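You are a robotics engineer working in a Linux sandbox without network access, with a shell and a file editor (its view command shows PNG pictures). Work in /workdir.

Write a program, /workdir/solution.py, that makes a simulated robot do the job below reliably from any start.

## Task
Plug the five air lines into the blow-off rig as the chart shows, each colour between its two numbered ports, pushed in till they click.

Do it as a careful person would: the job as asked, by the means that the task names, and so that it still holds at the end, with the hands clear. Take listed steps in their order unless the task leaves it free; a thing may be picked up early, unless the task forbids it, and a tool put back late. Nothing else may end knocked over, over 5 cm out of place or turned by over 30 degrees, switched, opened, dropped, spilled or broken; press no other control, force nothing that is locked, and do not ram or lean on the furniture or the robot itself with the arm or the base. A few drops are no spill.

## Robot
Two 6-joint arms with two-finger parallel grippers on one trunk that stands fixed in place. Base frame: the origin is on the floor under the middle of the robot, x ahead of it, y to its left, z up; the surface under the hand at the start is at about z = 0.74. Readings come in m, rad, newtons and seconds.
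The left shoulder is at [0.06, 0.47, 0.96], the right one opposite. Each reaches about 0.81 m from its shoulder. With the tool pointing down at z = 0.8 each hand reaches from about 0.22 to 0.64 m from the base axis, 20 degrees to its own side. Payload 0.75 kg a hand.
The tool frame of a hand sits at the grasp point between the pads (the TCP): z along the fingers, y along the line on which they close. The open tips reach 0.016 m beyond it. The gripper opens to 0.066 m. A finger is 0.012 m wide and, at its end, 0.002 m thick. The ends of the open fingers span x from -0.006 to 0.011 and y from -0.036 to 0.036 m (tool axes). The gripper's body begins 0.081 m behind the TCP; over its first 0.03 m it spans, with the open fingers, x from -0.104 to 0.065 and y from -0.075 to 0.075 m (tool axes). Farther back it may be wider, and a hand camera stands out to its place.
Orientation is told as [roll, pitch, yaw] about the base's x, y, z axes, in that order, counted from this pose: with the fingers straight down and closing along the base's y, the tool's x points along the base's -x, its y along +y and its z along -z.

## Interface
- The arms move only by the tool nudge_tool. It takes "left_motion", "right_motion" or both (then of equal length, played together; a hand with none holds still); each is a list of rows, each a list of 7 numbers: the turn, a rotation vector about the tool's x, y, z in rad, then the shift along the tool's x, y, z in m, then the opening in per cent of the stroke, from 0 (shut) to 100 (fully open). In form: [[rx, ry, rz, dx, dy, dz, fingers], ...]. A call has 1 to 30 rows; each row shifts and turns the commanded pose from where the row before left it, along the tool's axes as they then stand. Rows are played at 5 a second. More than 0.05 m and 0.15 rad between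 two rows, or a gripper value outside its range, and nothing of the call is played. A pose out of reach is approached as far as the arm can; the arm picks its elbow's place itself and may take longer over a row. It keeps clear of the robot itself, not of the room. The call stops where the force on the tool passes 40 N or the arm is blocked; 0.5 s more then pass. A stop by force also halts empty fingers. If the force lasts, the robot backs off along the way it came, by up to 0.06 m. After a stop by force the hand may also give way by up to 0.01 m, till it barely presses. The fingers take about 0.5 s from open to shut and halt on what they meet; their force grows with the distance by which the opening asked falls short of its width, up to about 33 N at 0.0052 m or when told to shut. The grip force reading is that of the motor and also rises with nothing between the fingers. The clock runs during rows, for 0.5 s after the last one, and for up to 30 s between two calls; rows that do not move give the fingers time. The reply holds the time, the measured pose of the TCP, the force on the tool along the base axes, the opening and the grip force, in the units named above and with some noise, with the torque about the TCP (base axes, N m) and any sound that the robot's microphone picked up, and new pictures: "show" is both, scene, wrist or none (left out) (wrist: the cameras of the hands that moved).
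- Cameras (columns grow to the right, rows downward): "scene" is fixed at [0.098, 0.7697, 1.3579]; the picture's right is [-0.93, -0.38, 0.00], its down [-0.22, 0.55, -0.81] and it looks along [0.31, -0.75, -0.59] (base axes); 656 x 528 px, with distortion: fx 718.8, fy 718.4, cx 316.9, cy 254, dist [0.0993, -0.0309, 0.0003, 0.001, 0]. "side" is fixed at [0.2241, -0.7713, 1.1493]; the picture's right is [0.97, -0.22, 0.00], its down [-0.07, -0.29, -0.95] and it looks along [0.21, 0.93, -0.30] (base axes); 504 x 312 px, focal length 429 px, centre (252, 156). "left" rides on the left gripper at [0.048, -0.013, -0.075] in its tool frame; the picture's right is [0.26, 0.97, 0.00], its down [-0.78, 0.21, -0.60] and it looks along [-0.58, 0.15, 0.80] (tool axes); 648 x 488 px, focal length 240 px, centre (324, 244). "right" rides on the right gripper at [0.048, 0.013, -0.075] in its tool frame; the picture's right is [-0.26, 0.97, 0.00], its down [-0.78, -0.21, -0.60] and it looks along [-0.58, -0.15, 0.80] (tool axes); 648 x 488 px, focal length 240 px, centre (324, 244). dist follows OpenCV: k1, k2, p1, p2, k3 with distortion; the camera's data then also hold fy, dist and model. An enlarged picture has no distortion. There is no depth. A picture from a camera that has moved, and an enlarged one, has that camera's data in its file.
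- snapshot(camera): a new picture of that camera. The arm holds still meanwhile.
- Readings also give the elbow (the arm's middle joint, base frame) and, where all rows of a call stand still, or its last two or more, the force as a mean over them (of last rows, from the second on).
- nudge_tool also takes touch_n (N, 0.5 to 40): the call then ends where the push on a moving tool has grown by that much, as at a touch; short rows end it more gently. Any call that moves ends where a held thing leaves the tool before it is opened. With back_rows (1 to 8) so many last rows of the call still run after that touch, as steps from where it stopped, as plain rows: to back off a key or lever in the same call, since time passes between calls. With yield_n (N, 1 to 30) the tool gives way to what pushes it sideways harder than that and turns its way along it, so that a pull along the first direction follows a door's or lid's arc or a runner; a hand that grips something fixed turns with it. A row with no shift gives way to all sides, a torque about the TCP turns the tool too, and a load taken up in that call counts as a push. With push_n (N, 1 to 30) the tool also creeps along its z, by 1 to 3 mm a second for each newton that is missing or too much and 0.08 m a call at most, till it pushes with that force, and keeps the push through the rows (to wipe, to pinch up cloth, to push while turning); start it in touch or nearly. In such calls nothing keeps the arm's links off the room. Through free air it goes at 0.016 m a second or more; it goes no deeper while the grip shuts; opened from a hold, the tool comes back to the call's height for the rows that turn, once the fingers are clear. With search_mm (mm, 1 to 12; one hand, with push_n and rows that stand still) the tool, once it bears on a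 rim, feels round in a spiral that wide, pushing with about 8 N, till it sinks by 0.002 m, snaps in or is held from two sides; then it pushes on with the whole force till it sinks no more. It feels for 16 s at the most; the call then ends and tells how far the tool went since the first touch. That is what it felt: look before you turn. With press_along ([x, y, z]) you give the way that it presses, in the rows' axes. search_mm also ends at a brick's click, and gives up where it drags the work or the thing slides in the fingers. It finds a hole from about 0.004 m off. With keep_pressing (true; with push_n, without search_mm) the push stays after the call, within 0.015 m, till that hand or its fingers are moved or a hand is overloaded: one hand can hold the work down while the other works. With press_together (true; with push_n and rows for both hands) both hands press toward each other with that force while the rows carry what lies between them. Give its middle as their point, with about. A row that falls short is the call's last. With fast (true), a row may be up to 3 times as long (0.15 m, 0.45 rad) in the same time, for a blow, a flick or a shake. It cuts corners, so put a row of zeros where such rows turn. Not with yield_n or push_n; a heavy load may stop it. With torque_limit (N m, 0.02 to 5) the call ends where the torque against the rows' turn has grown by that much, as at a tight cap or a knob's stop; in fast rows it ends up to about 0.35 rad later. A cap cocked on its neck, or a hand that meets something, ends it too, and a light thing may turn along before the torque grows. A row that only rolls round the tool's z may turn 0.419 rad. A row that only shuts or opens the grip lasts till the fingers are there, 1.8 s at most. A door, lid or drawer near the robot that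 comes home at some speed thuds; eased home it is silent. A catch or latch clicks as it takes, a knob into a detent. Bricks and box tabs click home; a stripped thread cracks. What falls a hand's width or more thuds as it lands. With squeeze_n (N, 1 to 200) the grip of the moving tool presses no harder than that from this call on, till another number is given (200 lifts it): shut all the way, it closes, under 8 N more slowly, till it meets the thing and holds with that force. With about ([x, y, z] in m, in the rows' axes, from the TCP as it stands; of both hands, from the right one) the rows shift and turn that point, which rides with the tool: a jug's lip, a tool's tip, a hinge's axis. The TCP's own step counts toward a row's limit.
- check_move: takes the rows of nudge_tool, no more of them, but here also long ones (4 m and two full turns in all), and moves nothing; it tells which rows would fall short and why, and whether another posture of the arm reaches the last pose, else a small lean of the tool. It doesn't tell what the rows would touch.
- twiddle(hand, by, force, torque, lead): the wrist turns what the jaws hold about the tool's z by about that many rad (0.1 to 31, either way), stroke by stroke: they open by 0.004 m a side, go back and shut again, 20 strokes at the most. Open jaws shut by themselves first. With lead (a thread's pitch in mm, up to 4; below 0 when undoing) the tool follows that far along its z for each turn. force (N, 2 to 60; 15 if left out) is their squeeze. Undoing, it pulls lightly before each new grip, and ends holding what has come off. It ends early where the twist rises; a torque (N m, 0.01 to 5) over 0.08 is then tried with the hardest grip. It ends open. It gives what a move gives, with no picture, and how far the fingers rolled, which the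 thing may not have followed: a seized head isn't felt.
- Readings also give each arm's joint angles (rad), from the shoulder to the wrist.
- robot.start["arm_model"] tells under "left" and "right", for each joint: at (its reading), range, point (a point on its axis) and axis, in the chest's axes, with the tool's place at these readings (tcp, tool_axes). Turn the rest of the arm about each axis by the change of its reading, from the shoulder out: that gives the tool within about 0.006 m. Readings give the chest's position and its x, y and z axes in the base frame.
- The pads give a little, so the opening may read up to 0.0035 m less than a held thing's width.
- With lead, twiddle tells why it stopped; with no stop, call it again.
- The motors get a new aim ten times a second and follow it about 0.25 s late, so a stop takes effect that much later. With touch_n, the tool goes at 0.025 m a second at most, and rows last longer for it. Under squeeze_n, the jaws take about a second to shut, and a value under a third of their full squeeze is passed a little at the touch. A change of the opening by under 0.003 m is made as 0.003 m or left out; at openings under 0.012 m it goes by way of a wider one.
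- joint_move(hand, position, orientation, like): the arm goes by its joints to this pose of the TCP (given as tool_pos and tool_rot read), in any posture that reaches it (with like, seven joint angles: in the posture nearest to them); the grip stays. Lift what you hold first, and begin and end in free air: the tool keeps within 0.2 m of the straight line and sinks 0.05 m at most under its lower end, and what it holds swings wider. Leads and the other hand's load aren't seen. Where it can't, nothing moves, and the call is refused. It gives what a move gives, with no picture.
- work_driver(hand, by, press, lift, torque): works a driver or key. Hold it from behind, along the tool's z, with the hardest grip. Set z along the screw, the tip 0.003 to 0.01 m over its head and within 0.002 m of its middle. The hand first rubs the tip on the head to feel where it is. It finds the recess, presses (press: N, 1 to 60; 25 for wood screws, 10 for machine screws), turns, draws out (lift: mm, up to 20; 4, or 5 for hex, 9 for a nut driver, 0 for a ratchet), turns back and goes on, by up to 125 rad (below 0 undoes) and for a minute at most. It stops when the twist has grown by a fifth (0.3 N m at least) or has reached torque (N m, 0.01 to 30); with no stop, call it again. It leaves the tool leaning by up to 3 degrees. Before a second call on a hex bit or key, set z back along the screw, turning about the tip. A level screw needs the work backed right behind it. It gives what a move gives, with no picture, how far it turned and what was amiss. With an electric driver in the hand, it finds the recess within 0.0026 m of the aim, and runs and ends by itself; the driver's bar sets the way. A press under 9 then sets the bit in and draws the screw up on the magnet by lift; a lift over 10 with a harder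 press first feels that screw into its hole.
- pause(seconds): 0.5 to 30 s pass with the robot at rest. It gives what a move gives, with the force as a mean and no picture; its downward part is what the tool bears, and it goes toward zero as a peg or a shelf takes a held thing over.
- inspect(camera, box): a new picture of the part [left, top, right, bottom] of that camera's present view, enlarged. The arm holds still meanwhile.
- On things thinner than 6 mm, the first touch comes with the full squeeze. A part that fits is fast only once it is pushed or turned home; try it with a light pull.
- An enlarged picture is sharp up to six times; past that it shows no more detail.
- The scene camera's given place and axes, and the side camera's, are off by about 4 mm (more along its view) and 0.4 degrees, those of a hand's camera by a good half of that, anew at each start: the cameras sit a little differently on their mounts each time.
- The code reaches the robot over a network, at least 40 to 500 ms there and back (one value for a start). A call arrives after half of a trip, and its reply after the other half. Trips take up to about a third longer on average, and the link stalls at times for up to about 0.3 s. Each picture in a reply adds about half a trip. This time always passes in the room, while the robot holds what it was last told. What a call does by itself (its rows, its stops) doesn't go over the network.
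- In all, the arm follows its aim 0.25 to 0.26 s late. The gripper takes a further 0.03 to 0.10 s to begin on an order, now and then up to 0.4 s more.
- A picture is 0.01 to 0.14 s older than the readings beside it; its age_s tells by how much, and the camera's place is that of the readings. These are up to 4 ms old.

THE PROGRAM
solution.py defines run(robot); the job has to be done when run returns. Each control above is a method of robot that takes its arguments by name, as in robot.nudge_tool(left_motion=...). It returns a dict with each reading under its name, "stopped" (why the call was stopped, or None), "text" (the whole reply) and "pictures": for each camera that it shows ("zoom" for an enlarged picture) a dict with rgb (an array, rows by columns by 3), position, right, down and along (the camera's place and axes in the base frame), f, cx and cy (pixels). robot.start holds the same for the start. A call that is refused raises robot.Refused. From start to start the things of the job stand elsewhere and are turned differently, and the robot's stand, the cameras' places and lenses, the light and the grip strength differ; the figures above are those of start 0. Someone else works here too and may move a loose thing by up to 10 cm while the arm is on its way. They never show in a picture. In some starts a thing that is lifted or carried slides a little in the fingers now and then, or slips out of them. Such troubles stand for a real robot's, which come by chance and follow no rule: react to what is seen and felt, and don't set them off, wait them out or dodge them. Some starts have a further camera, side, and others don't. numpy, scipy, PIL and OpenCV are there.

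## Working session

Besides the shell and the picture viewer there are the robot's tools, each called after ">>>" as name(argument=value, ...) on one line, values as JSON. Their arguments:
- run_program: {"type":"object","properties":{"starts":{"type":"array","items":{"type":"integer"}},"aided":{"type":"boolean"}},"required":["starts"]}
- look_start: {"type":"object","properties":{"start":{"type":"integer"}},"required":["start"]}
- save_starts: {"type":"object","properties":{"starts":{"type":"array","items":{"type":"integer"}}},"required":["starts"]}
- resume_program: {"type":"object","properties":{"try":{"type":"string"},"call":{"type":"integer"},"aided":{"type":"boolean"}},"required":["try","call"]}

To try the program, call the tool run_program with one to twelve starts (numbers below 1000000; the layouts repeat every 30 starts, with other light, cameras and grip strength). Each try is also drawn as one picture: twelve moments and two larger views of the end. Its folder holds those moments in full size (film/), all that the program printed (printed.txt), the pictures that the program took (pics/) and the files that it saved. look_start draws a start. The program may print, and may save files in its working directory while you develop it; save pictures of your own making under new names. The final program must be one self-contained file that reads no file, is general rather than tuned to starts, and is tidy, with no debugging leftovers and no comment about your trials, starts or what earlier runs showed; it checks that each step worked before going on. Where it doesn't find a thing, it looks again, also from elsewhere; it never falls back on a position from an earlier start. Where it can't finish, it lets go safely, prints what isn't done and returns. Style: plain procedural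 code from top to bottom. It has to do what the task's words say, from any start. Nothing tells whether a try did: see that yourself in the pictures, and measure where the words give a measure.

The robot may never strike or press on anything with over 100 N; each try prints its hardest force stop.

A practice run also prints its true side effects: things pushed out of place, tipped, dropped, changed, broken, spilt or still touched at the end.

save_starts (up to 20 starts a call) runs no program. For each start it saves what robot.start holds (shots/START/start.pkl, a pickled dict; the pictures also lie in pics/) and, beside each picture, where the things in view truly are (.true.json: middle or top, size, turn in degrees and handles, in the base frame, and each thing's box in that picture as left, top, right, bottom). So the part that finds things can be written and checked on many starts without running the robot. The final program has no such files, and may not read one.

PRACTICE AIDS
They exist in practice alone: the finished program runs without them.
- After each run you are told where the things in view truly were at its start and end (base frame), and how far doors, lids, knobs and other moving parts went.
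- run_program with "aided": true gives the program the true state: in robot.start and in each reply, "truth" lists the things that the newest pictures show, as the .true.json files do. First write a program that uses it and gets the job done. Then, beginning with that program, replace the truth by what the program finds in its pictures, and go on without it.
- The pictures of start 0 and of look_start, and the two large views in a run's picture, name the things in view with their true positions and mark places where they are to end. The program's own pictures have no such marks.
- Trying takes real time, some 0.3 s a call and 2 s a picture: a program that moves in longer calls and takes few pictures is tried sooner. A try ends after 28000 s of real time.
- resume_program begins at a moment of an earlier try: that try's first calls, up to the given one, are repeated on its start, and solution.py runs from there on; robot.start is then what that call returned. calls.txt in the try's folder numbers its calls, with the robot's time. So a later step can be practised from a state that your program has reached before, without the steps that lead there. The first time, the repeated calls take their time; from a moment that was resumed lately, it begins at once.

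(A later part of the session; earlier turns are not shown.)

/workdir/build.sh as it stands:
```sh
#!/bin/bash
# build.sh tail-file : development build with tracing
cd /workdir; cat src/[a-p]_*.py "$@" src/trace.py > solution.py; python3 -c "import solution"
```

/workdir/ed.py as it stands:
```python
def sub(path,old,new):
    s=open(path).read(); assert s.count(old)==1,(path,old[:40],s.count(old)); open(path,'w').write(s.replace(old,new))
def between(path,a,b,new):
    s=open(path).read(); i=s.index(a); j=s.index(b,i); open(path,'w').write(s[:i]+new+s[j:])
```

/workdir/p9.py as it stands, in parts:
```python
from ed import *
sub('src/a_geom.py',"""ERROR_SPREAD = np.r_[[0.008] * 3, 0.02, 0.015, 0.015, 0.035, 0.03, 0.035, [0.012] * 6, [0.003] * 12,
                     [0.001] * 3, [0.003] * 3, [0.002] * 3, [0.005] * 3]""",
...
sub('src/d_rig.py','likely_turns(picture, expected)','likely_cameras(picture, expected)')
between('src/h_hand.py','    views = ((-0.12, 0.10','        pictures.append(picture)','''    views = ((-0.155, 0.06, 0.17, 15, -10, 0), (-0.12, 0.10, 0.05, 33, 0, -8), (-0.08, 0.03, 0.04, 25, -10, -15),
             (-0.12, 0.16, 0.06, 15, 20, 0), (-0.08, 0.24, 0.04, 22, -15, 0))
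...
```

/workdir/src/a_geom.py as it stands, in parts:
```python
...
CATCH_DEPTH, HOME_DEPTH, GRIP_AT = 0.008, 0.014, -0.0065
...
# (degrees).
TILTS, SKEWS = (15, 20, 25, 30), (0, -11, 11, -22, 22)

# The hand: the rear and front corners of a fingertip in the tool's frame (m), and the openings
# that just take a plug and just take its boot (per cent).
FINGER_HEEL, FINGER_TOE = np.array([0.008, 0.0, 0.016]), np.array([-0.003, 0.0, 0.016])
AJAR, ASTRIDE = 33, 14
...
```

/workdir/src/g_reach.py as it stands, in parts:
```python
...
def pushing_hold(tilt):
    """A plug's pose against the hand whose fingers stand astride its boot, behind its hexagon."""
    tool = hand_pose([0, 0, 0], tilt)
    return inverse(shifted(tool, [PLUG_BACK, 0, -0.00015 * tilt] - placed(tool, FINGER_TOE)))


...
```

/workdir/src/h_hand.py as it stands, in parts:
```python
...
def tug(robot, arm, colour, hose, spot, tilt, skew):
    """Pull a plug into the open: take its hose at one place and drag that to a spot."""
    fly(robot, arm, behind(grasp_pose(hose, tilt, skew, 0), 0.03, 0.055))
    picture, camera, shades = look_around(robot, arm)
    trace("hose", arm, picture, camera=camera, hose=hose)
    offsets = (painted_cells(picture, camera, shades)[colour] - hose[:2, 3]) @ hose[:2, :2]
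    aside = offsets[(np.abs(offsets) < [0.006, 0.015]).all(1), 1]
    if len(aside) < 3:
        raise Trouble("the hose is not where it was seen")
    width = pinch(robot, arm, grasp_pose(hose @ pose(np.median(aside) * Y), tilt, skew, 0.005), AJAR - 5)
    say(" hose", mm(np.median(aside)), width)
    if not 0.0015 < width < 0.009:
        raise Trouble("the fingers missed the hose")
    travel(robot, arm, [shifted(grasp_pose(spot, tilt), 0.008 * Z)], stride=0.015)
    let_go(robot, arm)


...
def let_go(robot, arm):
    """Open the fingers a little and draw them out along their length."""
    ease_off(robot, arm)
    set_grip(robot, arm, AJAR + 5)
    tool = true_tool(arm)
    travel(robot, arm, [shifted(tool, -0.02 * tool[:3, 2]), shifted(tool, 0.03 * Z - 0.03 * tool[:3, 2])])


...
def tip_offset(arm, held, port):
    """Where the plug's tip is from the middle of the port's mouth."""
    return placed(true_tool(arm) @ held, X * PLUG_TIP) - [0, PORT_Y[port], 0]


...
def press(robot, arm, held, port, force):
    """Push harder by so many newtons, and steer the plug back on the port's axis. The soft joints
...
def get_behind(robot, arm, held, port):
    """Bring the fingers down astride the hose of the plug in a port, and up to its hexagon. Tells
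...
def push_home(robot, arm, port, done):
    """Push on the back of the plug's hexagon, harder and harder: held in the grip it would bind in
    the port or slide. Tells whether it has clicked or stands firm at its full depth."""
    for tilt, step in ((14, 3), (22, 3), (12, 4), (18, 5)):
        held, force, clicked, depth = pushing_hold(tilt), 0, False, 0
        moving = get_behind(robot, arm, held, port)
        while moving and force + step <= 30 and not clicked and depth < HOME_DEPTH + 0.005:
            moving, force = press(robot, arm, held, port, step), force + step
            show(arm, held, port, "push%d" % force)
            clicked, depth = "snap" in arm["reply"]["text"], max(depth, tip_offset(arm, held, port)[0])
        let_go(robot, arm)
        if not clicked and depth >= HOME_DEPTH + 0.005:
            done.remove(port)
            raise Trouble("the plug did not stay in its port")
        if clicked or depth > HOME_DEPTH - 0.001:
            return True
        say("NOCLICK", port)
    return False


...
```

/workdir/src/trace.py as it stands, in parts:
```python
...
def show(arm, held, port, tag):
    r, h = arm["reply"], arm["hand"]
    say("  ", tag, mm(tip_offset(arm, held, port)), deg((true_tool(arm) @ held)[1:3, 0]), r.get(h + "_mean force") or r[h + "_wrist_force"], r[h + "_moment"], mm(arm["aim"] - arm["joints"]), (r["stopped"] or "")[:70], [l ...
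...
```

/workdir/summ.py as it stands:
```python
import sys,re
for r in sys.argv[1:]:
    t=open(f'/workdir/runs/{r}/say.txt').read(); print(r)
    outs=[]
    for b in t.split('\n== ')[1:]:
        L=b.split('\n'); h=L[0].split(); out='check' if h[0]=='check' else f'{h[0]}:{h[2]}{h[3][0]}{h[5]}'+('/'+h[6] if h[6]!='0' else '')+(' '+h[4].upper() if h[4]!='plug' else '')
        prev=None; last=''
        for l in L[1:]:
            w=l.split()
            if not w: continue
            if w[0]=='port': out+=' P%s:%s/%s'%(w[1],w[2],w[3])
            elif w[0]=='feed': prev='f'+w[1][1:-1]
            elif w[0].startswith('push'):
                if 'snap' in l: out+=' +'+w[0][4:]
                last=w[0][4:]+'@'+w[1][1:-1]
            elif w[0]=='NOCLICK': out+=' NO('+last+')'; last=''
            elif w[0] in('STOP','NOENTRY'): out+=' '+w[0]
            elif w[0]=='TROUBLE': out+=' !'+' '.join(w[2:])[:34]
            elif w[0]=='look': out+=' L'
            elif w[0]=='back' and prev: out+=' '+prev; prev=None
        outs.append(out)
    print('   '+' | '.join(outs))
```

```bash
cd /workdir; python3 summ.py 031_start38 031_start58 031_start57 031_start56 | cut -c1-700; awk '/^== [0-9]+ black 7/{f=1} /^== /{if($0!~/black 7/)f=0} f' runs/031_start58/say.txt | cut -c1-125 | head -70; grep -A14 "port 7" runs/031_start58/say.txt | cut -c1-125
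```

```text
031_start38
   0:5l25 f8.5 +15 L | 1:6l20 f8.4 +15 L | 2:2l20 f9.2 +18 L | 3:1l20 f8.6 +21 L | 4:3l20 f8.5 +18 L | 5:4r20 LAY | 6:4l25 f8.7 +15 L | 7:9r25 f8.1 +18 | 8:8r20 f8.8 STOP +12 | 9:7r25 f8.6 STOP NO(18@10.0) STOP NO(15@9.8) STOP NO(16@9.5) STOP NO(15@9.5) | 10:10r20 f8.9 +21 | check P1:0.44/13.7 P2:0.44/14.3 P3:0.48/14.0 P4:0.45/13.7 P5:0.5/13.9 P6:0.46/13.9 P7:0.35/9.5 +18 P8:0.46/13.6 P9:0.55/13.4 P10:0.44/13.6
031_start58
   0:2l15 f8.2 +18 | 1:1l20 f8.3 +15 | 2:3l20 f8.1 +18 | 3:5l20 f8.3 +18 L | 4:6l15 f8.3 +15 L | 5:4l30 f8.5 +15 L | 6:8l30 f8.2 +18 L | 7:9l30 LAY L | 8:9r20 f8.7 +18 | 9:7r25 f8.6 STOP NO(15@9.9) STOP NO(30@10.5) STOP NO(12@9.8) STOP NO(15@9.7) | 10:10r30/11 f8.4 +15 | check P1:0.51/13.5 P2:0.55/13.4 P3:0.55/13.4 P4:0.55/13.4 P5:0.6/13.6 P6:0.52/13.7 P7:0.43/9.8 +18 P8:0.46/14.1 P9:0.53/13.8 P10:0.45/13.4
031_start57
   0:6l25 f9.1 +18 | 1:2l20 f9.4 +15 | 2:1l20 f8.4 +18 | 3:3l20 !the plug sits badly in the hand | 4:3l20 STOP NOENTRY f7.6 +18 | 5:4l25/-11 f8.7 +15 | 6:5l25 f8.7 +15 | 7:9r25 f8.0 +18 | 8:8r20 f8.1 STOP +9 | 9:7r15 f8.3 +18 | 10:10r20/11 f8.7 +18 | check P1:0.49/13.5 P2:0.52/13.2 P3:0.51/13.6 P4:0.45/13.5 P5:0.54/14.0 P6:0.46/11.4 P7:0.34/14.1 STOP NO(15@3.1) STOP NO(15@12.6) STOP P8:0.51/13.1 P9:0.57/13.8 P10:0.42/14.1
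031_start56
   0:6l20 f8.6 +18 L | 1:2l20 f8.6 +15 L | 2:1l20 f8.6 +18 L | 3:3l25 f9.4 +15 L | 4:4r20 LAY | 5:5l20 f8.0 STOP NO(24@10.2) +15 | 6:4l25 f8.4 +18 | 7:9r20 f8.5 +15 | 8:8r20 f8.3 +18 | 9:7r25 STOP f9.2 +15 | 10:10r20 f8.9 +18 | check P1:0.5/13.4 P2:0.53/13.2 P3:0.52/13.6 P4:0.52/13.2 P5:0.54/13.8 P6:0.41/13.7 P7:0.44/13.6 P8:0.49/13.7 P9:0.53/14.2 P10:0.45/13.6
== 9 black 7 right plug 25 0 [-39.9, -219.8, -32.7] 14  cost 1.2 t 818.9 call 487
 lying [([10.8, -46.6, -0.6], [0.2, 1.9, -1.2]), ([0.0, 0.2, -0.7], [-0.7, 3.0, -1.6])]
 over [0.6, 0.8, 17.4]
 at grasp [0.7, 0.9, 0.1] [0.7, -0.1, 0.4] [3.5, 3.4, 4.5]
 width 0.015 33.1
 held 0.55 [-0.9, -0.3, 0.3] [0.2, -2.0, -0.5] [] tip [-42.5, -217.7, 21.9] [13.2, 1.1]
 roll 32 1.17 [0.84, 0.96, 1.09, 0.06, 0.45, 0.97]
 held 0.44 [0.1, -0.0, -0.1] [0.2, 0.4, -0.1] [(45, 0.59, [0.2, 0.7, 0.0])] tip [-18.8, -1.6, 1.7] [0.3, 0.2]
 held 0.46 [-0.2, -0.1, 0.4] [0.1, -0.4, -0.1] [(38, 0.57, [0.2, 0.4, -0.2])] tip [-9.9, -1.1, -0.4] [0.1, 0.7]
 held 0.31 [0.1, 0.0, -0.2] [-0.1, 0.1, -0.0] [(36, 0.57, [0.2, 0.1, -0.2])] tip [-3.0, -0.0, 1.1] [0.1, 0.6]
   start [-3.0, -0.0, 1.1] [0.1, 0.6] [-16.5, -16.5, 4.6] [0.2, -0.29, 0.02] [1.3, 10.2, -2.4, 4.6, -1.0, -1.4]  []
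   in [1.9, 0.7, -0.3] [0.0, 0.7] [-16.78, -16.73, 4.02] [0.18, -0.3, -0.04] [1.1, 4.9, 4.9, 6.3, -1.4, -2.5]  []
   in [3.9, 0.5, -0.3] [0.1, 0.7] [-17.33, -16.87, 4.09] [0.19, -0.35, -0.03] [0.5, 3.2, 8.6, 7.3, -5.1, -2.4]  []
   feed [5.2, 0.4, -0.3] [-0.3, 0.7] [-20.2, -17.66, 3.53] [0.31, -0.2, 0.03] [-10.5, -1.8, 12.9, 13.9, -8.9, -17.9]  []
   feed [5.6, 0.4, -0.3] [-0.1, 0.7] [-7.38, -0.53, 1.95] [-0.35, 0.28, 0.13] [-19.1, -3.5, 10.2, -0.6, -9.6, -5.6]  []
   feed [6.3, 0.3, -0.5] [0.1, 0.9] [-9.49, 0.87, 1.11] [-0.01, -0.06, 0.19] [-28.9, -6.3, 9.1, -2.1, -10.9, -1.5]  []
   feed [7.9, -0.2, 0.1] [-0.0, 1.2] [-8.77, 3.29, -0.4] [-0.09, 0.27, 0.25] [-38.2, -8.3, 4.9, 3.7, -6.8, -9.8]  []
   feed [8.6, -0.5, 0.2] [0.0, 1.1] [-23.92, -9.69, -0.02] [0.26, -0.07, 0.21] [-45.4, -8.3, 3.0, 0.2, -11.2, -7.3]  []
   back [-6.6, -0.4, 10.5] [-0.3, 0.8] [-16.3, -15.3, 4.0] [0.14, -0.29, -0.11] [-0.3, 12.0, -10.0, -1.6, 6.0, -1.5]  []
   near [1.0, 0.9, 1.1] [-0.2, 0.8] [-17.1, -15.9, 4.5] [0.24, -0.19, -0.14] [-1.9, 10.3, -6.0, 1.7, 3.1, -1.5]  []
   push3 [7.6, -0.2, -0.1] [-0.2, 0.7] [-18.74, -14.56, 3.39] [0.23, -0.09, -0.06] [-10.2, 3.7, -1.5, 0.1, -8.0, -1.7]  []
   push6 [8.3, 0.0, 0.5] [-0.3, 0.6] [-20.82, -14.03, 3.87] [-0.11, 0.29, 0.13] [-20.4, 2.8, -3.1, -2.1, -12.4, -5.6]  []
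   push9 [9.4, 0.0, 0.3] [-0.1, 0.8] [-23.9, -13.29, 5.02] [-0.14, 0.35, 0.17] [-30.0, 2.8, -5.3, -8.1, -15.0, 2.1]  []
   push12 [9.8, 0.6, -0.2] [-0.1, 0.6] [-32.55, -17.63, 4.24] [0.21, -0.3, -0.02] [-40.3, 0.4, -4.0, -17.5, -20.6, 3.7]  []
  STOP nudge_tool stopped in row 3 (right hand): the force on the tool passed its limit at 40 N (the readings are from after 
   push15 [9.9, 1.5, 0.6] [0.0, 0.6] [-34.77, -18.1, 4.25] [-0.3, 0.22, 0.15] [0.0, 0.0, 0.0, 0.0, 0.0, 0.0] stopped in row 3
NOCLICK 7
   back [-10.9, -1.1, 7.1] [-0.1, -0.0] [-12.9, -14.0, 5.3] [-0.29, 0.18, 0.07] [-3.7, 12.0, -10.0, 9.0, -7.5, -9.0]  []
   near [1.1, -0.1, 0.4] [-0.2, 0.4] [-15.3, -15.8, 4.4] [0.24, -0.28, -0.01] [-3.5, 12.0, -10.0, 8.3, 6.0, -7.5]  []
   push3 [9.8, -0.7, 0.3] [-0.2, 0.3] [-17.69, -15.84, 3.6] [0.28, -0.19, -0.03] [-11.0, 3.8, -0.8, -3.2, -5.1, 1.7]  []
   push6 [10.0, -0.3, 0.1] [-0.2, 0.3] [-20.53, -15.39, 4.93] [0.05, 0.12, 0.02] [-20.1, 4.3, -4.7, -5.4, -9.1, 2.1]  []
   push9 [10.7, 1.1, -1.0] [-0.1, 0.2] [-29.2, -20.26, 5.59] [0.29, -0.25, 0.03] [-31.1, -4.0, 6.6, -4.7, -22.8, -0.5]  []
   push12 [10.8, 1.4, -1.2] [-0.1, 0.1] [-12.74, 1.43, 3.83] [-0.22, 0.3, 0.19] [-45.9, -9.9, 6.4, -10.4, -23.7, -3.8]  []
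   push15 [10.8, 1.6, -1.6] [-0.0, 0.1] [-14.99, 4.82, 2.13] [-0.07, 0.04, 0.18] [-61.0, -16.5, 4.6, -18.9, -22.4, -0.2]  []
   push18 [11.0, 1.5, -1.8] [0.1, 0.2] [-17.7, 5.37, -0.08] [0.2, 0.13, 0.07] [-77.0, -24.6, 3.6, -21.9, -22.2, -0.7]  []
   push21 [11.1, 1.6, -1.8] [0.3, 0.3] [-22.66, 5.14, -2.72] [0.43, -0.21, 0.04] [-93.3, -34.6, 6.8, -20.2, -28.1, -3.0]  []
   push24 [11.1, 1.9, -2.0] [0.7, 0.6] [-17.25, 14.23, -4.76] [0.45, -0.2, 0.03] [-109.2, -42.3, 0.7, -29.5, -19.6, 6.4]  []
   push27 [11.2, 1.9, -1.9] [0.9, 0.7] [-20.23, 15.73, -7.79] [0.48, -0.14, 0.03] [-126.8, -52.9, 4.8, -29.0, -26.4, 4.3]  []
  STOP nudge_tool stopped in row 3 (right hand): the arm was blocked (hand on something outside); the commanded pose is now t
   push30 [10.5, 1.6, -0.2] [1.2, 0.7] [-15.67, 24.32, -8.04] [0.2, -0.3, -0.01] [0.0, 0.0, 0.0, 0.0, 0.0, 0.0] stopped in ro
NOCLICK 7
   back [-10.2, -0.6, 5.8] [0.3, 0.5] [-17.2, -15.7, 3.9] [0.04, -0.25, -0.07] [-2.6, 12.0, -10.0, -7.3, 6.0, 9.0]  []
   near [1.9, -0.7, 0.1] [0.2, 0.3] [-19.5, -17.2, 3.7] [0.17, -0.22, -0.16] [0.3, 8.9, -6.2, -9.0, 4.1, 9.0]  []
   push4 [10.0, -0.9, 1.4] [-0.3, 0.2] [-23.44, -18.25, 3.4] [0.25, -0.21, -0.11] [-11.9, 1.3, 5.5, -0.7, -12.5, -9.2]  []
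   push8 [10.1, 0.4, 0.1] [0.0, 0.2] [-26.82, -17.88, 4.86] [0.09, -0.13, -0.05] [-24.0, 1.3, 6.9, -7.6, -22.5, -3.7]  []
  STOP nudge_tool stopped in row 3 (right hand): the force on the tool passed its limit at 40 N (the readings are from after 
   push12 [9.8, 0.6, -0.9] [0.0, 0.1] [-29.99, -15.46, 6.11] [-0.25, 0.26, 0.17] [0.0, 0.0, 0.0, 0.0, 0.0, 0.0] stopped in ro
NOCLICK 7
   back [-9.1, -0.9, 8.6] [0.2, 0.1] [-14.5, -14.3, 3.9] [-0.28, 0.2, 0.1] [0.5, 12.0, -10.0, -8.1, -1.7, 8.0]  []
   near [0.7, 0.7, -0.6] [0.0, 0.5] [-16.8, -15.4, 4.6] [0.14, -0.27, -0.08] [-2.2, 6.1, 0.4, -3.0, 3.2, 1.5]  []
   push5 [9.8, -1.5, 0.2] [-0.1, 0.6] [-22.17, -15.5, 4.82] [0.19, -0.33, -0.05] [-18.3, 6.1, 0.5, -4.0, -7.5, -0.2]  []
   push10 [10.2, -0.5, -0.5] [-0.1, 0.5] [-27.1, -17.08, 5.48] [0.04, 0.18, 0.08] [-32.5, 5.2, -7.3, -11.1, -11.6, 0.7]  []
  STOP nudge_tool stopped in row 3 (right hand): the force on the tool passed its limit at 40 N (the readings are from after 
   push15 [9.7, 1.9, -0.6] [0.2, 0.4] [-34.76, -19.75, 5.24] [-0.22, 0.3, 0.07] [0.0, 0.0, 0.0, 0.0, 0.0, 0.0] stopped in row
NOCLICK 7
 {10: [-30.2, -261.1, -44]}
 port 7 0.43 9.8
   back [-7.3, 1.4, 2.8] [0.1, -0.0] [-12.0, 10.4, 4.2] [0.25, 0.19, -0.08] [1.7, 4.3, 4.5, 6.7, -8.4, -3.7]  []
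   near [1.0, -0.2, -0.0] [0.2, 0.3] [-13.0, 9.6, 3.6] [-0.11, -0.29, 0.02] [-0.8, 1.9, 7.8, 8.2, -1.7, -9.0]  []
   push3 [8.9, 1.2, 0.2] [0.1, 0.2] [-13.38, 9.3, 4.08] [0.09, -0.04, -0.07] [-2.8, -1.0, 7.6, -7.3, -5.2, 5.4]  []
   push6 [9.1, 0.6, -0.1] [-0.1, 0.2] [-19.43, 12.85, 3.63] [-0.2, -0.1, 0.03] [-8.6, -1.1, 2.7, -9.8, -9.5, 9.2]  []
   push9 [9.3, 0.0, -0.9] [-0.0, -0.0] [-24.91, 14.32, 4.44] [-0.12, -0.17, -0.06] [-16.7, -4.8, 2.1, -11.2, -16.3, 5.0]  []
   push12 [9.6, -0.5, 0.5] [0.1, -0.2] [-27.57, 14.35, 2.9] [-0.2, -0.08, 0.05] [-26.2, -7.8, 2.3, -13.8, -25.0, -0.8]  []
   push15 [10.0, -0.4, 0.2] [0.1, -0.1] [-26.45, 10.75, 4.73] [0.11, 0.41, -0.1] [-36.9, -7.3, -1.2, -16.7, -25.8, -2.6]  []
   push18 [14.3, 1.7, 1.3] [0.1, 0.4] [-26.24, 7.81, 4.19] [0.32, 0.64, -0.25] [-40.9, -7.5, -3.3, -19.0, -21.9, 3.7]  ['hear
 port 8 0.46 14.1
 port 9 0.53 13.8
 port 10 0.45 13.4
```

```bash
cd /workdir && cat res.sh resume_tail.py; python3 summ.py $(ls runs | grep -E '^(024|028|030|031)') | tr '|' '\n' | grep -E "NO\(|STOP" | cut -c1-150; python3 summ.py $(ls runs | grep -E '^(024|028|030|031)') | grep -oE '\+[0-9]+' | sort | uniq -c
```

```text
#!/bin/bash
# res.sh RUN TURN [only]
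cd /workdir; echo "dict(run='$1', turn=$2, only='$3')" > resume.txt; ./build.sh resume_tail.py; grep "^== $2 " runs/$1/say.txt


def run(robot):
    import glob, os
    cfg = eval(open("/workdir/resume.txt").read())
    e = [e for e in pickle.load(open("/workdir/runs/%s/log.pkl" % cfg["run"], "rb")) if e["tag"] == "turn"][cfg["turn"]]
    arms, done, tries = e["arms"], e["done"], e["tries"]
    lens = pickle.load(open("/workdir/shots/0/start.pkl", "rb"))["pictures"]
    for arm in arms:
        arm["reply"], arm["lens"] = robot.start, lens[arm["hand"]]
        arm["strains"] = port_strains(arm)
    TURN[0] = cfg["turn"] - 1
    if cfg.get("only"):
        move = dict(e["move"], arm=arms[0])
        trace_turn(arms, e["shares"], done, e["clutter"], tries, move)
        make_move(robot, move, e["shares"][move["port"]], done)
    else:
        print(plug_all(robot, arms, done, tries))
 7:9l20 f7.8 STOP +18 L 
 10:10r15 f8.4 STOP +27 
 check P1:0.49/13.6 P2:0.51/13.5 P3:0.5/13.6 P4:0.51/14.6 P5:0.48/13.2 P6:-0.0/8.4 P7:0.0/3.0 STOP NO(24@13.9) STOP NO(24@13.9) STOP NO(21@13.9) STOP 
 check P1:0.51/13.6 P2:0.55/13.4 P3:0.49/13.7 P4:0.53/13.2 P5:0.55/12.9 P6:0.43/13.6 P7:0.38/13.9 P8:0.0/12.8 P9:-0.0/11.7 STOP NO(27@13.4) STOP NO(20
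 3:3l25 f8.1 STOP NO(18@9.1) STOP +24 
 check P1:0.44/13.7 P2:0.48/13.2 P3:0.45/13.3 P4:0.39/13.9 P5:0.55/13.0 P6:-0.0/8.6 P7:0.0/1.5 STOP STOP P8:0.57/13.4 P9:0.6/12.9 P10:0.49/13.5
 6:6l30 NOENTRY f7.7 NO(27@10.9) +16 
 12:7r20 f7.9 STOP NO(27@9.7) STOP NO(16@9.7) STOP NO(21@9.2) STOP NO(18@9.8) 
 check P1:0.52/12.3 P2:0.54/13.6 P3:0.48/13.4 P4:0.44/13.8 P5:0.55/13.9 P6:-0.01/13.3 P7:0.0/2.5 STOP +18 P8:0.49/13.8 P9:0.56/14.1 P10:0.42/13.9
 1:6l25 f9.0 STOP STOP NO(24@10.6) +15 L 
 2:2r30/11 LAY STOP !2 the fingers missed the plug STOP L L 
 3:2r40 LAY STOP STOP STOP STOP !2 the fingers missed the plug L L 
 4:2r40 LAY STOP !2 the plug sits badly in the hand 
 10:4l25/-11 f8.3 STOP NO(21@10.1) +24 L 
 check P1:0.47/13.7 P2:0.54/14.4 P3:0.43/14.3 P4:0.39/13.2 P5:0.43/13.6 P6:0.02/12.2 P7:0.02/13.0 STOP STOP P8:0.08/12.2 P9:0.07/3.6 STOP STOP P10:0.0
 6:4r15 f8.9 STOP NO(24@10.2) +12 
 10:10r15 f7.5 STOP NO(24@11.1) +18 
 12:10r20 f7.9 STOP +21 
 check P1:0.52/13.7 P2:0.56/13.4 P3:0.51/13.3 P4:0.54/13.3 P5:0.62/12.1 STOP P6:0.43/13.4 P7:0.35/13.8 P8:0.53/13.4 P9:0.65/13.5 P10:0.48/14.1
 2:1l20 f7.5 STOP NO(24@10.4) +21 
   0:6l20 f8.2 STOP NO(24@4.6) STOP NO(27@4.7) STOP NO(28@7.8) +15 
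 3:3l20 f8.3 STOP NO(21@7.2) +18 
 5:4r25 f8.9 STOP +15 
 9:8l30 f8.7 STOP +18 
 8:7r25 f9.7 STOP NO(30@10.3) STOP NO(30@10.5) STOP NO(16@9.9) STOP NO(20@9.9) 
 check P1:0.52/13.6 P2:0.55/13.7 P3:0.46/13.6 P4:0.49/13.8 P5:0.54/13.8 P6:0.39/13.9 P7:0.38/9.5 STOP NO(18@9.3) STOP +18 P8:0.54/13.8 P9:0.46/14.1 P1
 9:7r25 f8.0 STOP +18 
   0:6l25 f8.3 STOP +21 
 5:4r30 f8.4 STOP !the plug did not stay in its port L 
 8:7r20 f9.2 STOP +21 
 12:7r20 f8.2 STOP NO(21@9.2) +18 
 8:8r20 f8.8 STOP +12 
 9:7r25 f8.6 STOP NO(18@10.0) STOP NO(15@9.8) STOP NO(16@9.5) STOP NO(15@9.5) 
 5:5l20 f8.0 STOP NO(24@10.2) +15 
 9:7r25 STOP f9.2 +15 
 4:3l20 STOP NOENTRY f7.6 +18 
 8:8r20 f8.1 STOP +9 
 check P1:0.49/13.5 P2:0.52/13.2 P3:0.51/13.6 P4:0.45/13.5 P5:0.54/14.0 P6:0.46/11.4 P7:0.34/14.1 STOP NO(15@3.1) STOP NO(15@12.6) STOP P8:0.51/13.1 P
 9:7r25 f8.6 STOP NO(15@9.9) STOP NO(30@10.5) STOP NO(12@9.8) STOP NO(15@9.7) 
 7:8r25 f8.6 STOP +18 
 1:5r20 f8.2 STOP NO(18@11.4) +15 
      6 +12
    132 +15
      1 +16
    208 +18
     23 +21
      6 +24
      1 +27
      1 +9
```

```bash
cd /workdir && cat > p10.py <<'E'
from ed import *
sub('src/a_geom.py',"""TILTS, SKEWS = (15, 20, 25, 30), (0, -11, 11, -22, 22)
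""","""TILTS, SKEWS = (15, 20, 25, 30), (0, -11, 11, -22, 22)
# The ways to push a plug home, gentlest first: the lean of the fingers (degrees) and the steps by
# which the force grows (N).
PUSHES = ((14, (3,) * 10), (22, (3,) * 10), (14, (4, 4, 3, 11, 6)), (18, (4, 4, 18)))
""")
between('src/h_hand.py','    for tilt, step in ((14, 3)','        let_go(robot, arm)\n        if not clicked','''    for tilt, steps in PUSHES:
        held, clicked, depth = pushing_hold(tilt), False, 0
        for index, step in enumerate(steps if get_behind(robot, arm, held, port) else ()):
            moving = press(robot, arm, held, port, step)
            show(arm, held, port, "push%d" % sum(steps[:index + 1]))
            clicked, depth = "snap" in arm["reply"]["text"], max(depth, tip_offset(arm, held, port)[0])
            if clicked or not moving or depth >= HOME_DEPTH + 0.005:
                break
''')
E
python3 p10.py && cp resume_tail.py resume_tail0.py && echo "PUSHES = PUSHES[2:]" >> resume_tail.py && ./res.sh 031_start58 9 only; grep -n "^== 9" runs/031_start38/say.txt; grep -n "^== 8" runs/030_start32/say.txt
```

```text
== 9 black 7 right plug 25 0 [-39.9, -219.8, -32.7] 14  cost 1.2 t 818.9 call 487
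224:== 9 black 7 right plug 25 0 [-39.1, -203.7, -32.6] -18  cost 0.4 t 1029.6 call 493
217:== 8 black 7 right plug 25 0 [-40.2, -195.9, -33.5] 1  cost 1.2 t 800.7 call 471
```

>>> resume_program(try="031_start58", call=487)

```text
start 58: the program ran to its end; ended at 876 s after 45 calls; force stops 1, the hardest at 40 N; side effects: none; picture: runs/032_start58/film.png
truly, at the start (base frame, m): green air line middle [0.275, 0.298, 0.743]; green air plug middle [0.398, 0.291, 0.747], turned 75.0 degrees; green air plug middle [0.386, 0.245, 0.747], turned 75.0 degrees; blue air line middle [0.366, 0.15, 0.743]; blue air plug middle [0.475, 0.208, 0.747], turned 107.0 degrees; blue air plug middle [0.488, 0.162, 0.747], turned 107.0 degrees; yellow air line middle [0.375, 0.054, 0.743]; yellow air plug middle [0.494, 0.085, 0.747], turned 93.0 degrees; yellow air plug middle [0.497, 0.037, 0.747], turned 93.0 degrees; red air line middle [0.373, -0.042, 0.743]; red air plug middle [0.493, -0.014, 0.747], turned 92.0 degrees; red air plug middle [0.495, -0.062, 0.747], turned 92.0 degrees; black air line middle [0.391, -0.213, 0.743]; black air plug middle [0.503, -0.162, 0.747], turned 103.0 degrees; black air plug middle [0.514, -0.208, 0.747], turned 103.0 degrees; bored steel block middle [0.342, -0.335, 0.758], turned -87.0 degrees
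truly, at the end (base frame, m): green air line middle [0.422, 0.19, 0.76]; green air plug middle [0.531, 0.29, 0.78], turned 90.0 degrees; green air plug middle [0.531, 0.09, 0.78], turned 89.0 degrees; blue air line middle [0.413, 0.278, 0.761]; blue air plug middle [0.531, 0.33, 0.78], turned 90.0 degrees; blue air plug middle [0.531, 0.23, 0.78], turned 90.0 degrees; yellow air line middle [0.428, 0.05, 0.761]; yellow air plug middle [0.531, 0.15, 0.78], turned 90.0 degrees; yellow air plug middle [0.531, -0.07, 0.78], turned 90.0 degrees; red air line middle [0.423, 0.078, 0.762]; red air plug middle [0.531, 0.19, 0.78], turned 90.0 degrees; red air plug middle [0.531, -0.012, 0.78], turned 90.0 degrees; black air line middle [0.422, -0.055, 0.753]; black air plug middle [0.531, 0.049, 0.78], turned 92.0 degrees; black air plug middle [0.511, -0.204, 0.747], turned 46.0 degrees; air line chart middle [0.725, 0.06, 0.873], turned -90.0 degrees
```

```bash
cd /workdir && tail -9 runs/032_start58/say.txt | cut -c1-140; ./res.sh 031_start38 9 only
```

```text
   feed [7.9, -0.2, -0.0] [0.3, 0.7] [-14.95, -2.38, 0.91] [0.1, -0.07, 0.21] [-37.5, -6.9, 4.0, -10.3, -12.4, 9.5]  []
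   feed [9.1, -0.5, 0.3] [0.3, 0.6] [-23.29, -8.54, 0.24] [0.47, -0.14, 0.17] [-43.2, -6.4, -1.2, -23.7, -10.5, 17.1]  []
   back [-6.6, 1.0, 10.2] [0.0, 0.9] [-17.1, -15.5, 3.9] [0.07, -0.26, -0.08] [-1.6, 12.0, -1.5, 2.3, 3.6, 0.3]  []
   near [0.7, -0.3, -1.2] [0.1, 0.8] [-16.8, -16.1, 4.8] [0.07, -0.2, -0.1] [-1.5, 12.0, -7.7, -1.1, 6.0, 5.0]  []
   push4 [7.7, 0.2, 0.1] [0.0, 0.5] [-19.89, -14.36, 3.92] [-0.12, 0.41, 0.15] [-13.7, 7.5, -3.9, -8.5, -8.8, 5.0]  []
   push8 [9.4, 0.2, 0.5] [0.2, 0.7] [-20.21, -10.08, 4.16] [-0.26, 0.37, 0.26] [-27.0, 6.0, -6.0, -16.0, -10.9, 10.4]  []
   push11 [9.9, -0.3, 0.1] [0.0, 0.7] [-19.06, -6.16, 4.26] [0.03, 0.29, 0.13] [-38.8, 7.7, -10.8, -16.0, -11.9, 5.3]  []
  STOP nudge_tool stopped in row 3 (right hand): the force on the tool passed its limit at 40 N (the readings are from after the stop); the 
   push22 [14.4, -1.6, 1.8] [-0.1, 1.1] [-35.15, -14.16, 5.37] [-0.23, 0.23, 0.14] [0.0, 0.0, 0.0, 0.0, 0.0, 0.0] stopped in row 3 (right ha
== 9 black 7 right plug 25 0 [-39.1, -203.7, -32.6] -18  cost 0.4 t 1029.6 call 493
```

>>> resume_program(try="031_start38", call=493)

```text
start 38: the program ran to its end; ended at 1101 s after 45 calls; force stops 1, the hardest at 40 N; side effects: none; picture: runs/033_start38/film.png
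truly, at the start (base frame, m): green air line middle [0.311, 0.236, 0.744]; green air plug middle [0.424, 0.283, 0.747], turned 102.0 degrees; green air plug middle [0.434, 0.237, 0.747], turned 100.0 degrees; blue air line middle [0.35, 0.174, 0.744]; blue air plug middle [0.471, 0.184, 0.747], turned 86.0 degrees; blue air plug middle [0.469, 0.136, 0.747], turned 86.0 degrees; yellow air line middle [0.38, 0.017, 0.743]; yellow air plug middle [0.503, 0.026, 0.747], turned 83.0 degrees; yellow air plug middle [0.497, -0.021, 0.747], turned 83.0 degrees; red air line middle [0.38, -0.087, 0.743]; red air plug middle [0.502, -0.077, 0.747], turned 84.0 degrees; red air plug middle [0.497, -0.124, 0.747], turned 84.0 degrees; black air line middle [0.382, -0.181, 0.743]; black air plug middle [0.504, -0.196, 0.747], turned 72.0 degrees; black air plug middle [0.489, -0.242, 0.747], turned 72.0 degrees; bored steel block middle [0.342, -0.385, 0.758], turned -87.0 degrees
truly, at the end (base frame, m): green air line middle [0.422, 0.14, 0.761]; green air plug middle [0.531, 0.24, 0.78], turned 90.0 degrees; green air plug middle [0.531, 0.04, 0.78], turned 90.0 degrees; blue air line middle [0.414, 0.236, 0.766]; blue air plug middle [0.531, 0.28, 0.78], turned 91.0 degrees; blue air plug middle [0.531, 0.18, 0.78], turned 90.0 degrees; yellow air line middle [0.447, -0.011, 0.765]; yellow air plug middle [0.531, 0.1, 0.78], turned 90.0 degrees; yellow air plug middle [0.531, -0.12, 0.78], turned 90.0 degrees; red air line middle [0.422, 0.041, 0.76]; red air plug middle [0.531, 0.14, 0.78], turned 90.0 degrees; red air plug middle [0.531, -0.062, 0.78], turned 90.0 degrees; black air line middle [0.409, -0.091, 0.752]; black air plug middle [0.531, 0.0, 0.78],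 turned 92.0 degrees; black air plug middle [0.487, -0.239, 0.747], turned 47.0 degrees; air line chart middle [0.737, -0.018, 0.873], turned -90.0 degrees
```

```bash
cd /workdir && tail -16 runs/033_start38/say.txt | cut -c1-140; ./res.sh 030_start32 8 only
```

```text
 held 0.54 [-0.4, -0.1, 0.8] [-0.1, -1.0, -0.3] [(39, 0.62, [-0.1, 0.1, 0.1])] tip [-9.6, 0.9, 0.2] [-0.3, 2.1]
 held 0.41 [0.2, 0.1, -0.2] [-2.0, 0.2, 0.8] [(30, 0.52, [-0.1, -0.2, -0.2])] tip [-3.4, 0.3, 0.0] [-0.2, 1.7]
   start [-3.4, 0.3, 0.0] [-0.2, 1.7] [-12.8, -15.0, 2.6] [0.22, -0.29, 0.05] [-3.7, 5.5, 4.2, 4.5, -4.7, -5.8]  []
   in [1.6, 0.4, 1.0] [-0.0, 1.8] [-15.62, -16.6, 3.15] [0.24, -0.31, 0.07] [-2.8, 6.3, 5.2, 2.5, -4.2, -1.4]  []
   in [2.8, 0.6, 0.5] [-0.1, 1.7] [-16.35, -16.92, 3.15] [0.26, -0.29, 0.07] [-5.1, 7.3, 4.7, 5.5, -7.1, -6.3]  []
   feed [4.4, -0.2, 0.0] [0.0, 1.6] [-15.71, -14.09, 3.91] [0.0, 0.15, -0.01] [-11.7, 6.0, 7.4, -5.7, -10.5, 2.4]  []
   feed [5.1, -0.4, -0.1] [0.3, 1.7] [-18.44, -13.81, 4.07] [-0.13, 0.33, 0.06] [-18.7, 5.6, 3.8, -7.4, -11.2, 7.4]  []
   feed [6.1, -0.4, -0.1] [0.1, 1.7] [-19.1, -11.7, 4.29] [-0.33, 0.21, 0.09] [-25.8, 4.0, 1.7, -7.1, -12.5, 0.9]  []
   feed [9.0, -1.0, 0.6] [0.0, 2.0] [-21.71, -13.5, 3.6] [0.1, 0.02, 0.11] [-28.7, 3.2, -2.3, -11.3, -5.7, 4.2]  []
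   back [-9.2, 1.7, 6.4] [0.1, 0.4] [-14.4, -11.7, 4.9] [-0.07, -0.11, 0.0] [-5.1, 11.7, -0.9, 6.1, -0.1, -9.0]  []
   near [1.1, -1.1, -0.4] [0.2, 0.5] [-15.3, -13.0, 3.5] [0.12, -0.32, -0.08] [-3.6, 10.0, -0.2, 4.0, 0.9, -2.5]  []
   push4 [7.1, -0.1, -0.6] [0.5, 0.2] [-20.11, -13.02, 4.2] [0.15, -0.21, -0.02] [-14.2, 8.9, -2.1, -9.5, -10.4, 9.5]  []
   push8 [8.4, 1.0, 0.1] [0.6, 0.0] [-23.64, -13.06, 3.62] [-0.27, 0.46, 0.24] [-25.9, 2.0, 4.1, -13.5, -24.8, 9.3]  []
   push11 [9.3, 0.8, 0.3] [0.4, 0.1] [-15.06, -2.3, 4.41] [-0.14, 0.49, 0.19] [-39.3, 1.5, 2.0, -14.3, -23.1, 3.4]  []
  STOP nudge_tool stopped in row 3 (right hand): the force on the tool passed its limit at 40 N (the readings are from after the stop); the 
   push22 [13.4, -1.1, 0.7] [0.2, 0.5] [-35.42, -10.77, 5.76] [0.24, -0.25, -0.12] [0.0, 0.0, 0.0, 0.0, 0.0, 0.0] stopped in row 3 (right ha
== 8 black 7 right plug 25 0 [-40.2, -195.9, -33.5] 1  cost 1.2 t 800.7 call 471
```

>>> resume_program(try="030_start32", call=471)

```text
start 32: the program ran to its end; ended at 859 s after 42 calls; force stops 1, the hardest at 40 N; side effects: none; picture: runs/034_start32/film.png
truly, at the start (base frame, m): green air line middle [0.38, 0.376, 0.743]; green air plug middle [0.491, 0.323, 0.747], turned 53.0 degrees; green air plug middle [0.463, 0.285, 0.747], turned 53.0 degrees; blue air line middle [0.355, 0.171, 0.743]; blue air plug middle [0.467, 0.221, 0.747], turned 103.0 degrees; blue air plug middle [0.478, 0.175, 0.747], turned 103.0 degrees; yellow air line middle [0.384, -0.017, 0.745]; yellow air plug middle [0.465, 0.072, 0.747], turned 129.0 degrees; yellow air plug middle [0.496, 0.035, 0.747], turned 129.0 degrees; red air line middle [0.275, 0.032, 0.743]; red air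 plug middle [0.396, 0.058, 0.747], turned 91.0 degrees; red air plug middle [0.397, 0.01, 0.747], turned 91.0 degrees; black air line middle [0.383, -0.165, 0.743]; black air plug middle [0.503, -0.138, 0.747], turned 92.0 degrees; black air plug middle [0.505, -0.186, 0.747], turned 92.0 degrees; bored steel block middle [0.342, -0.335, 0.758], turned -87.0 degrees
truly, at the end (base frame, m): green air line middle [0.425, 0.207, 0.762]; green air plug middle [0.531, 0.29, 0.78], turned 90.0 degrees; green air plug middle [0.531, 0.09, 0.78], turned 89.0 degrees; blue air line middle [0.417, 0.263, 0.76]; blue air plug middle [0.531, 0.33, 0.78], turned 90.0 degrees; blue air plug middle [0.531, 0.23, 0.78], turned 90.0 degrees; yellow air line middle [0.424, 0.041, 0.762]; yellow air plug middle [0.531, 0.15, 0.78], turned 90.0 degrees; yellow air plug middle [0.531, -0.07, 0.78], turned 90.0 degrees; red air line middle [0.422, 0.09, 0.76]; red air plug middle [0.531, 0.19, 0.78], turned 90.0 degrees; red air plug middle [0.531, -0.011, 0.78], turned 88.0 degrees; black air line middle [0.415, -0.043, 0.752]; black air plug middle [0.531, 0.05, 0.78], turned 91.0 degrees; black air plug middle [0.504, -0.184, 0.747], turned 50.0 degrees; air line chart middle [0.739, 0.023, 0.873], turned -92.0 degrees
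```

```bash
cd /workdir && tail -16 runs/034_start32/say.txt | cut -c1-140
```

```text
 roll 32 1.08 [0.85, 0.95, 1.1, 0.04, 0.43, 0.95]
 held 0.41 [0.2, 0.1, -0.2] [-0.2, 0.5, 0.2] [(56, 0.4, [0.3, 0.4, 0.4])] tip [-20.1, 0.9, 1.5] [0.2, -0.3]
 held 0.37 [-0.0, -0.0, 0.0] [0.2, 0.0, -0.0] [(46, 0.45, [0.2, -0.0, 0.0])] tip [-10.3, -1.1, -0.3] [0.1, -0.3]
 held 0.26 [-0.2, -0.1, 0.3] [0.3, -0.5, -0.2] [(40, 0.35, [-0.1, 0.1, -0.1])] tip [-2.3, -1.1, 0.1] [-0.2, 0.2]
   start [-2.3, -1.1, 0.1] [-0.2, 0.2] [-15.4, -13.7, 2.6] [0.21, -0.28, -0.02] [-0.2, 9.2, -7.0, -0.6, 6.1, 1.3]  []
   in [0.2, 0.2, 0.9] [-0.2, 0.1] [-14.83, -14.86, 3.79] [0.22, -0.22, -0.01] [-1.6, 10.7, -5.9, -0.7, 1.4, 1.9]  []
   in [3.4, 0.7, 0.1] [-0.3, -0.1] [-17.87, -17.51, 5.35] [0.18, -0.29, -0.11] [-3.1, 8.7, -0.5, 0.2, -5.4, -3.2]  []
   feed [5.7, 0.7, -0.1] [-0.2, -0.0] [-20.4, -17.37, 4.99] [0.23, -0.27, -0.04] [-12.2, 1.5, 11.7, -1.1, -14.3, -2.1]  []
   feed [8.6, 0.5, 0.1] [-0.3, 0.1] [-19.94, -14.23, 3.59] [0.28, -0.16, 0.07] [-20.5, -5.4, 21.3, -3.7, -18.4, -2.2]  []
   back [-7.1, 0.6, 6.7] [-0.2, 0.4] [-15.7, -13.5, 3.0] [0.16, -0.27, -0.09] [-1.5, 10.1, 0.5, 1.6, 3.0, -6.4]  []
   near [0.7, -0.1, -0.3] [-0.1, 0.6] [-15.5, -14.4, 3.4] [0.11, -0.26, -0.08] [-4.0, 12.0, -6.7, 3.0, 5.5, -4.3]  []
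   push4 [8.0, 0.2, -0.6] [0.2, 0.5] [-21.49, -14.14, 4.68] [0.09, -0.09, 0.02] [-20.1, 8.9, -2.8, -2.7, -4.6, 0.0]  []
   push8 [9.5, -0.1, 0.5] [0.3, 0.4] [-26.61, -15.75, 3.71] [0.31, -0.12, -0.08] [-32.8, 4.4, 0.9, -8.1, -18.0, 1.8]  []
   push11 [10.0, 0.2, -0.2] [0.3, 0.4] [-30.25, -16.07, 4.07] [0.28, -0.13, -0.02] [-43.4, 2.6, 2.4, -9.9, -24.4, -0.5]  []
  STOP nudge_tool stopped in row 3 (right hand): the force on the tool passed its limit at 40 N (the readings are from after the stop); the 
   push22 [14.6, -0.1, 1.4] [0.1, 0.4] [-35.94, -13.84, 4.06] [0.08, -0.14, -0.02] [0.0, 0.0, 0.0, 0.0, 0.0, 0.0] stopped in row 3 (right ha
```

```bash
cd /workdir && cp resume_tail0.py resume_tail.py && cat > p11.py <<'E'
from ed import *
sub('src/a_geom.py',"""# The ways to push a plug home, gentlest first: the lean of the fingers (degrees) and the steps by
# which the force grows (N).
PUSHES = ((14, (3,) * 10), (22, (3,) * 10), (14, (4, 4, 3, 11, 6)), (18, (4, 4, 18)))
""","""# The ways to push a plug home, one after the other: the lean of the fingers (degrees) and the steps
# by which the force grows (N).
PUSHES = ((14, (3,) * 10), (14, (4, 4, 3, 11, 6)), (22, (3,) * 10), (20, (4, 4, 18)))
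""")
between('src/h_hand.py','        for index, step in enumerate','        let_go(robot, arm)\n        if not clicked','''        if get_behind(robot, arm, held, port):
            for step in steps:
                moving = press(robot, arm, held, port, step)
                show(arm, held, port, "push%d" % step)
                clicked, depth = "snap" in arm["reply"]["text"], max(depth, tip_offset(arm, held, port)[0])
                if clicked or not moving or depth >= HOME_DEPTH + 0.005:
                    break
''')
E
python3 p11.py && cat > final.py <<'E'
import glob,re,ast,builtins
text=''.join(open(f).read()+'\n' for f in sorted(glob.glob('src/[a-p]_*.py')))
lines=[l for l in text.split('\n') if not re.match(r'\s*(trace|trace_turn|say|show)\(',l)]
text='\n'.join(lines)
text=re.sub(r'\n+(# -{20,})',r'\n\n\n\1',text)
text=re.sub(r'\n{4,}','\n\n\n',text).rstrip()+'\n'
open('solution.py','w').write(text)
tree=ast.parse(text)
names=[n for n in ast.walk(tree) if isinstance(n,ast.Name)]
loaded={n.id for n in names if isinstance(n.ctx,ast.Load)}
top={n.name for n in tree.body if isinstance(n,(ast.FunctionDef,ast.ClassDef))}|{m.id for n in tree.body if isinstance(n,ast.Assign) for t in n.targets for m in ast.walk(t) if isinstance(m,ast.Name)}
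print('unused top',top-loaded)
imports={(a.asname or a.name) for n in tree.body if isinstance(n,(ast.Import,ast.ImportFrom)) for a in n.names}
print('unused imports',imports-loaded)
for f in tree.body:
    if isinstance(f,ast.FunctionDef):
        st={n.id for n in ast.walk(f) if isinstance(n,ast.Name) and isinstance(n.ctx,ast.Store)}|{a.arg for a in ast.walk(f) if isinstance(a,ast.arg)}|{n.name for n in ast.walk(f) if isinstance(n,(ast.FunctionDef,ast.ExceptHandler)) and n is not f and n.name}
        ld={n.id for n in ast.walk(f) if isinstance(n,ast.Name) and isinstance(n.ctx,ast.Load)}
        if st-ld-{'_'}: print(f.name,'unused',st-ld-{'_'})
        if ld-st-top-imports-set(dir(builtins)): print(f.name,'undefined',ld-st-top-imports-set(dir(builtins)))
        if st&top: print(f.name,'shadows',st&top)
print(len(text.split('\n')),'lines, longest',max(map(len,text.split('\n'))))
E
python3 final.py; python3 -c "import solution"; grep -nE "start|trial|run[s ]|earlier" solution.py | cut -c1-140
```

```text
unused top {'run'}
unused imports set()
fit_pose shadows {'across'}
straddling shadows {'across'}
carrying_pose shadows {'across'}
1550 lines, longest 116
3:All places are in the rig's frame: the origin is on the line through the ports, x runs into the
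121:def new_arm(start, hand):
123:    model, chest = start["arm_model"][hand], np.array(start["chest position"])
131:           "seat": inverse(read_pose(start, hand)) @ camera_pose(start["pictures"][hand]),
134:           "lens": start["pictures"][hand], "grip": 100.0}
135:    take_readings(arm, start)
275:    start, end = coarse[0][:3, 3], coarse[-1][:3, 3]
276:    count = int(max(np.linalg.norm(end - start) / stride, turn / 0.1, np.abs(b - a).max() / 0.15)) + 2
278:            zip(np.linspace(start, end, count)[1:], np.linspace(a, b, count)[1:])]
312:    start = placed(true_tool(arm), point)
314:        target = start + (goal - start) * part
450:    """For each trial, how many pairs of points (camera frame) straddle an edge as they should."""
474:    trials = []
479:        trials.append((scores.max(), yaw, scores.argmax()))
480:    score, yaw, index = max(trials)
704:    for start, end, inner, outer, weight in boxes:
705:        inside = np.minimum(np.minimum(along - start, end - along),
737:    def mean(layer, start, end, radius, angles):
739:                           for x in np.linspace(start, end, 5) for angle in np.radians(angles)])
766:    trials = np.tile(np.eye(4), (len(steps), 1, 1))
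767:    trials[:, :2, 3], trials[:, :3, :3] = steps[:, :2], euler("yz", steps[:, 2:])
768:    return guess @ trials
778:    trials = spread_out(guess, *np.s_[-0.012:0.0121:0.002, -0.008:0.0081:0.002, 0:1, -24:25:6])
779:    scores = likeness(picture, shades, camera, trials, colour)
780:    guess = trials[scores.argmax()]
789:        trials = spread_out(shifted(guess, sight / sight[2] * height),
791:        guesses.append(trials[likeness(picture, shades, camera, trials, colour).argmax()])
802:    trials = np.tile(held, (len(steps), 1, 1))
803:    trials[:, [0, 2], 3] += steps[:, :2]
804:    trials[:, :3, :3] = euler("y", steps[:, 2:]) @ held[:3, :3]
805:    scores = likeness(picture, shades, seat, trials, colour)
809:                    for guesses in ([held], trials[np.argsort(-scores)[:9:3]]))
817:    trials = np.array([pose([0, PORT_Y[port], 0], euler("y", -droop)) @ pose(X * (depth - PLUG_TIP))
819:    scores = likeness(picture, shades, camera, trials, COLOUR[port])
820:    guesses = rolled([in_port(port), *trials[np.argsort(-scores)[:9:3]]])
826:def body_line(plug, start=-0.014, end=0.011):
827:    return placed(plug, np.outer(np.linspace(start, end, 8), X))[:, :2]
1456:    pictures = {name: picture for name, picture in robot.start["pictures"].items() if name in ("scene", "side")}
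1516:    """Fill the ports and check them, starting afresh from a look after each mishap. Gives the ports
1533:    arms = [new_arm(robot.start, hand) for hand in ("left", "right")]
```

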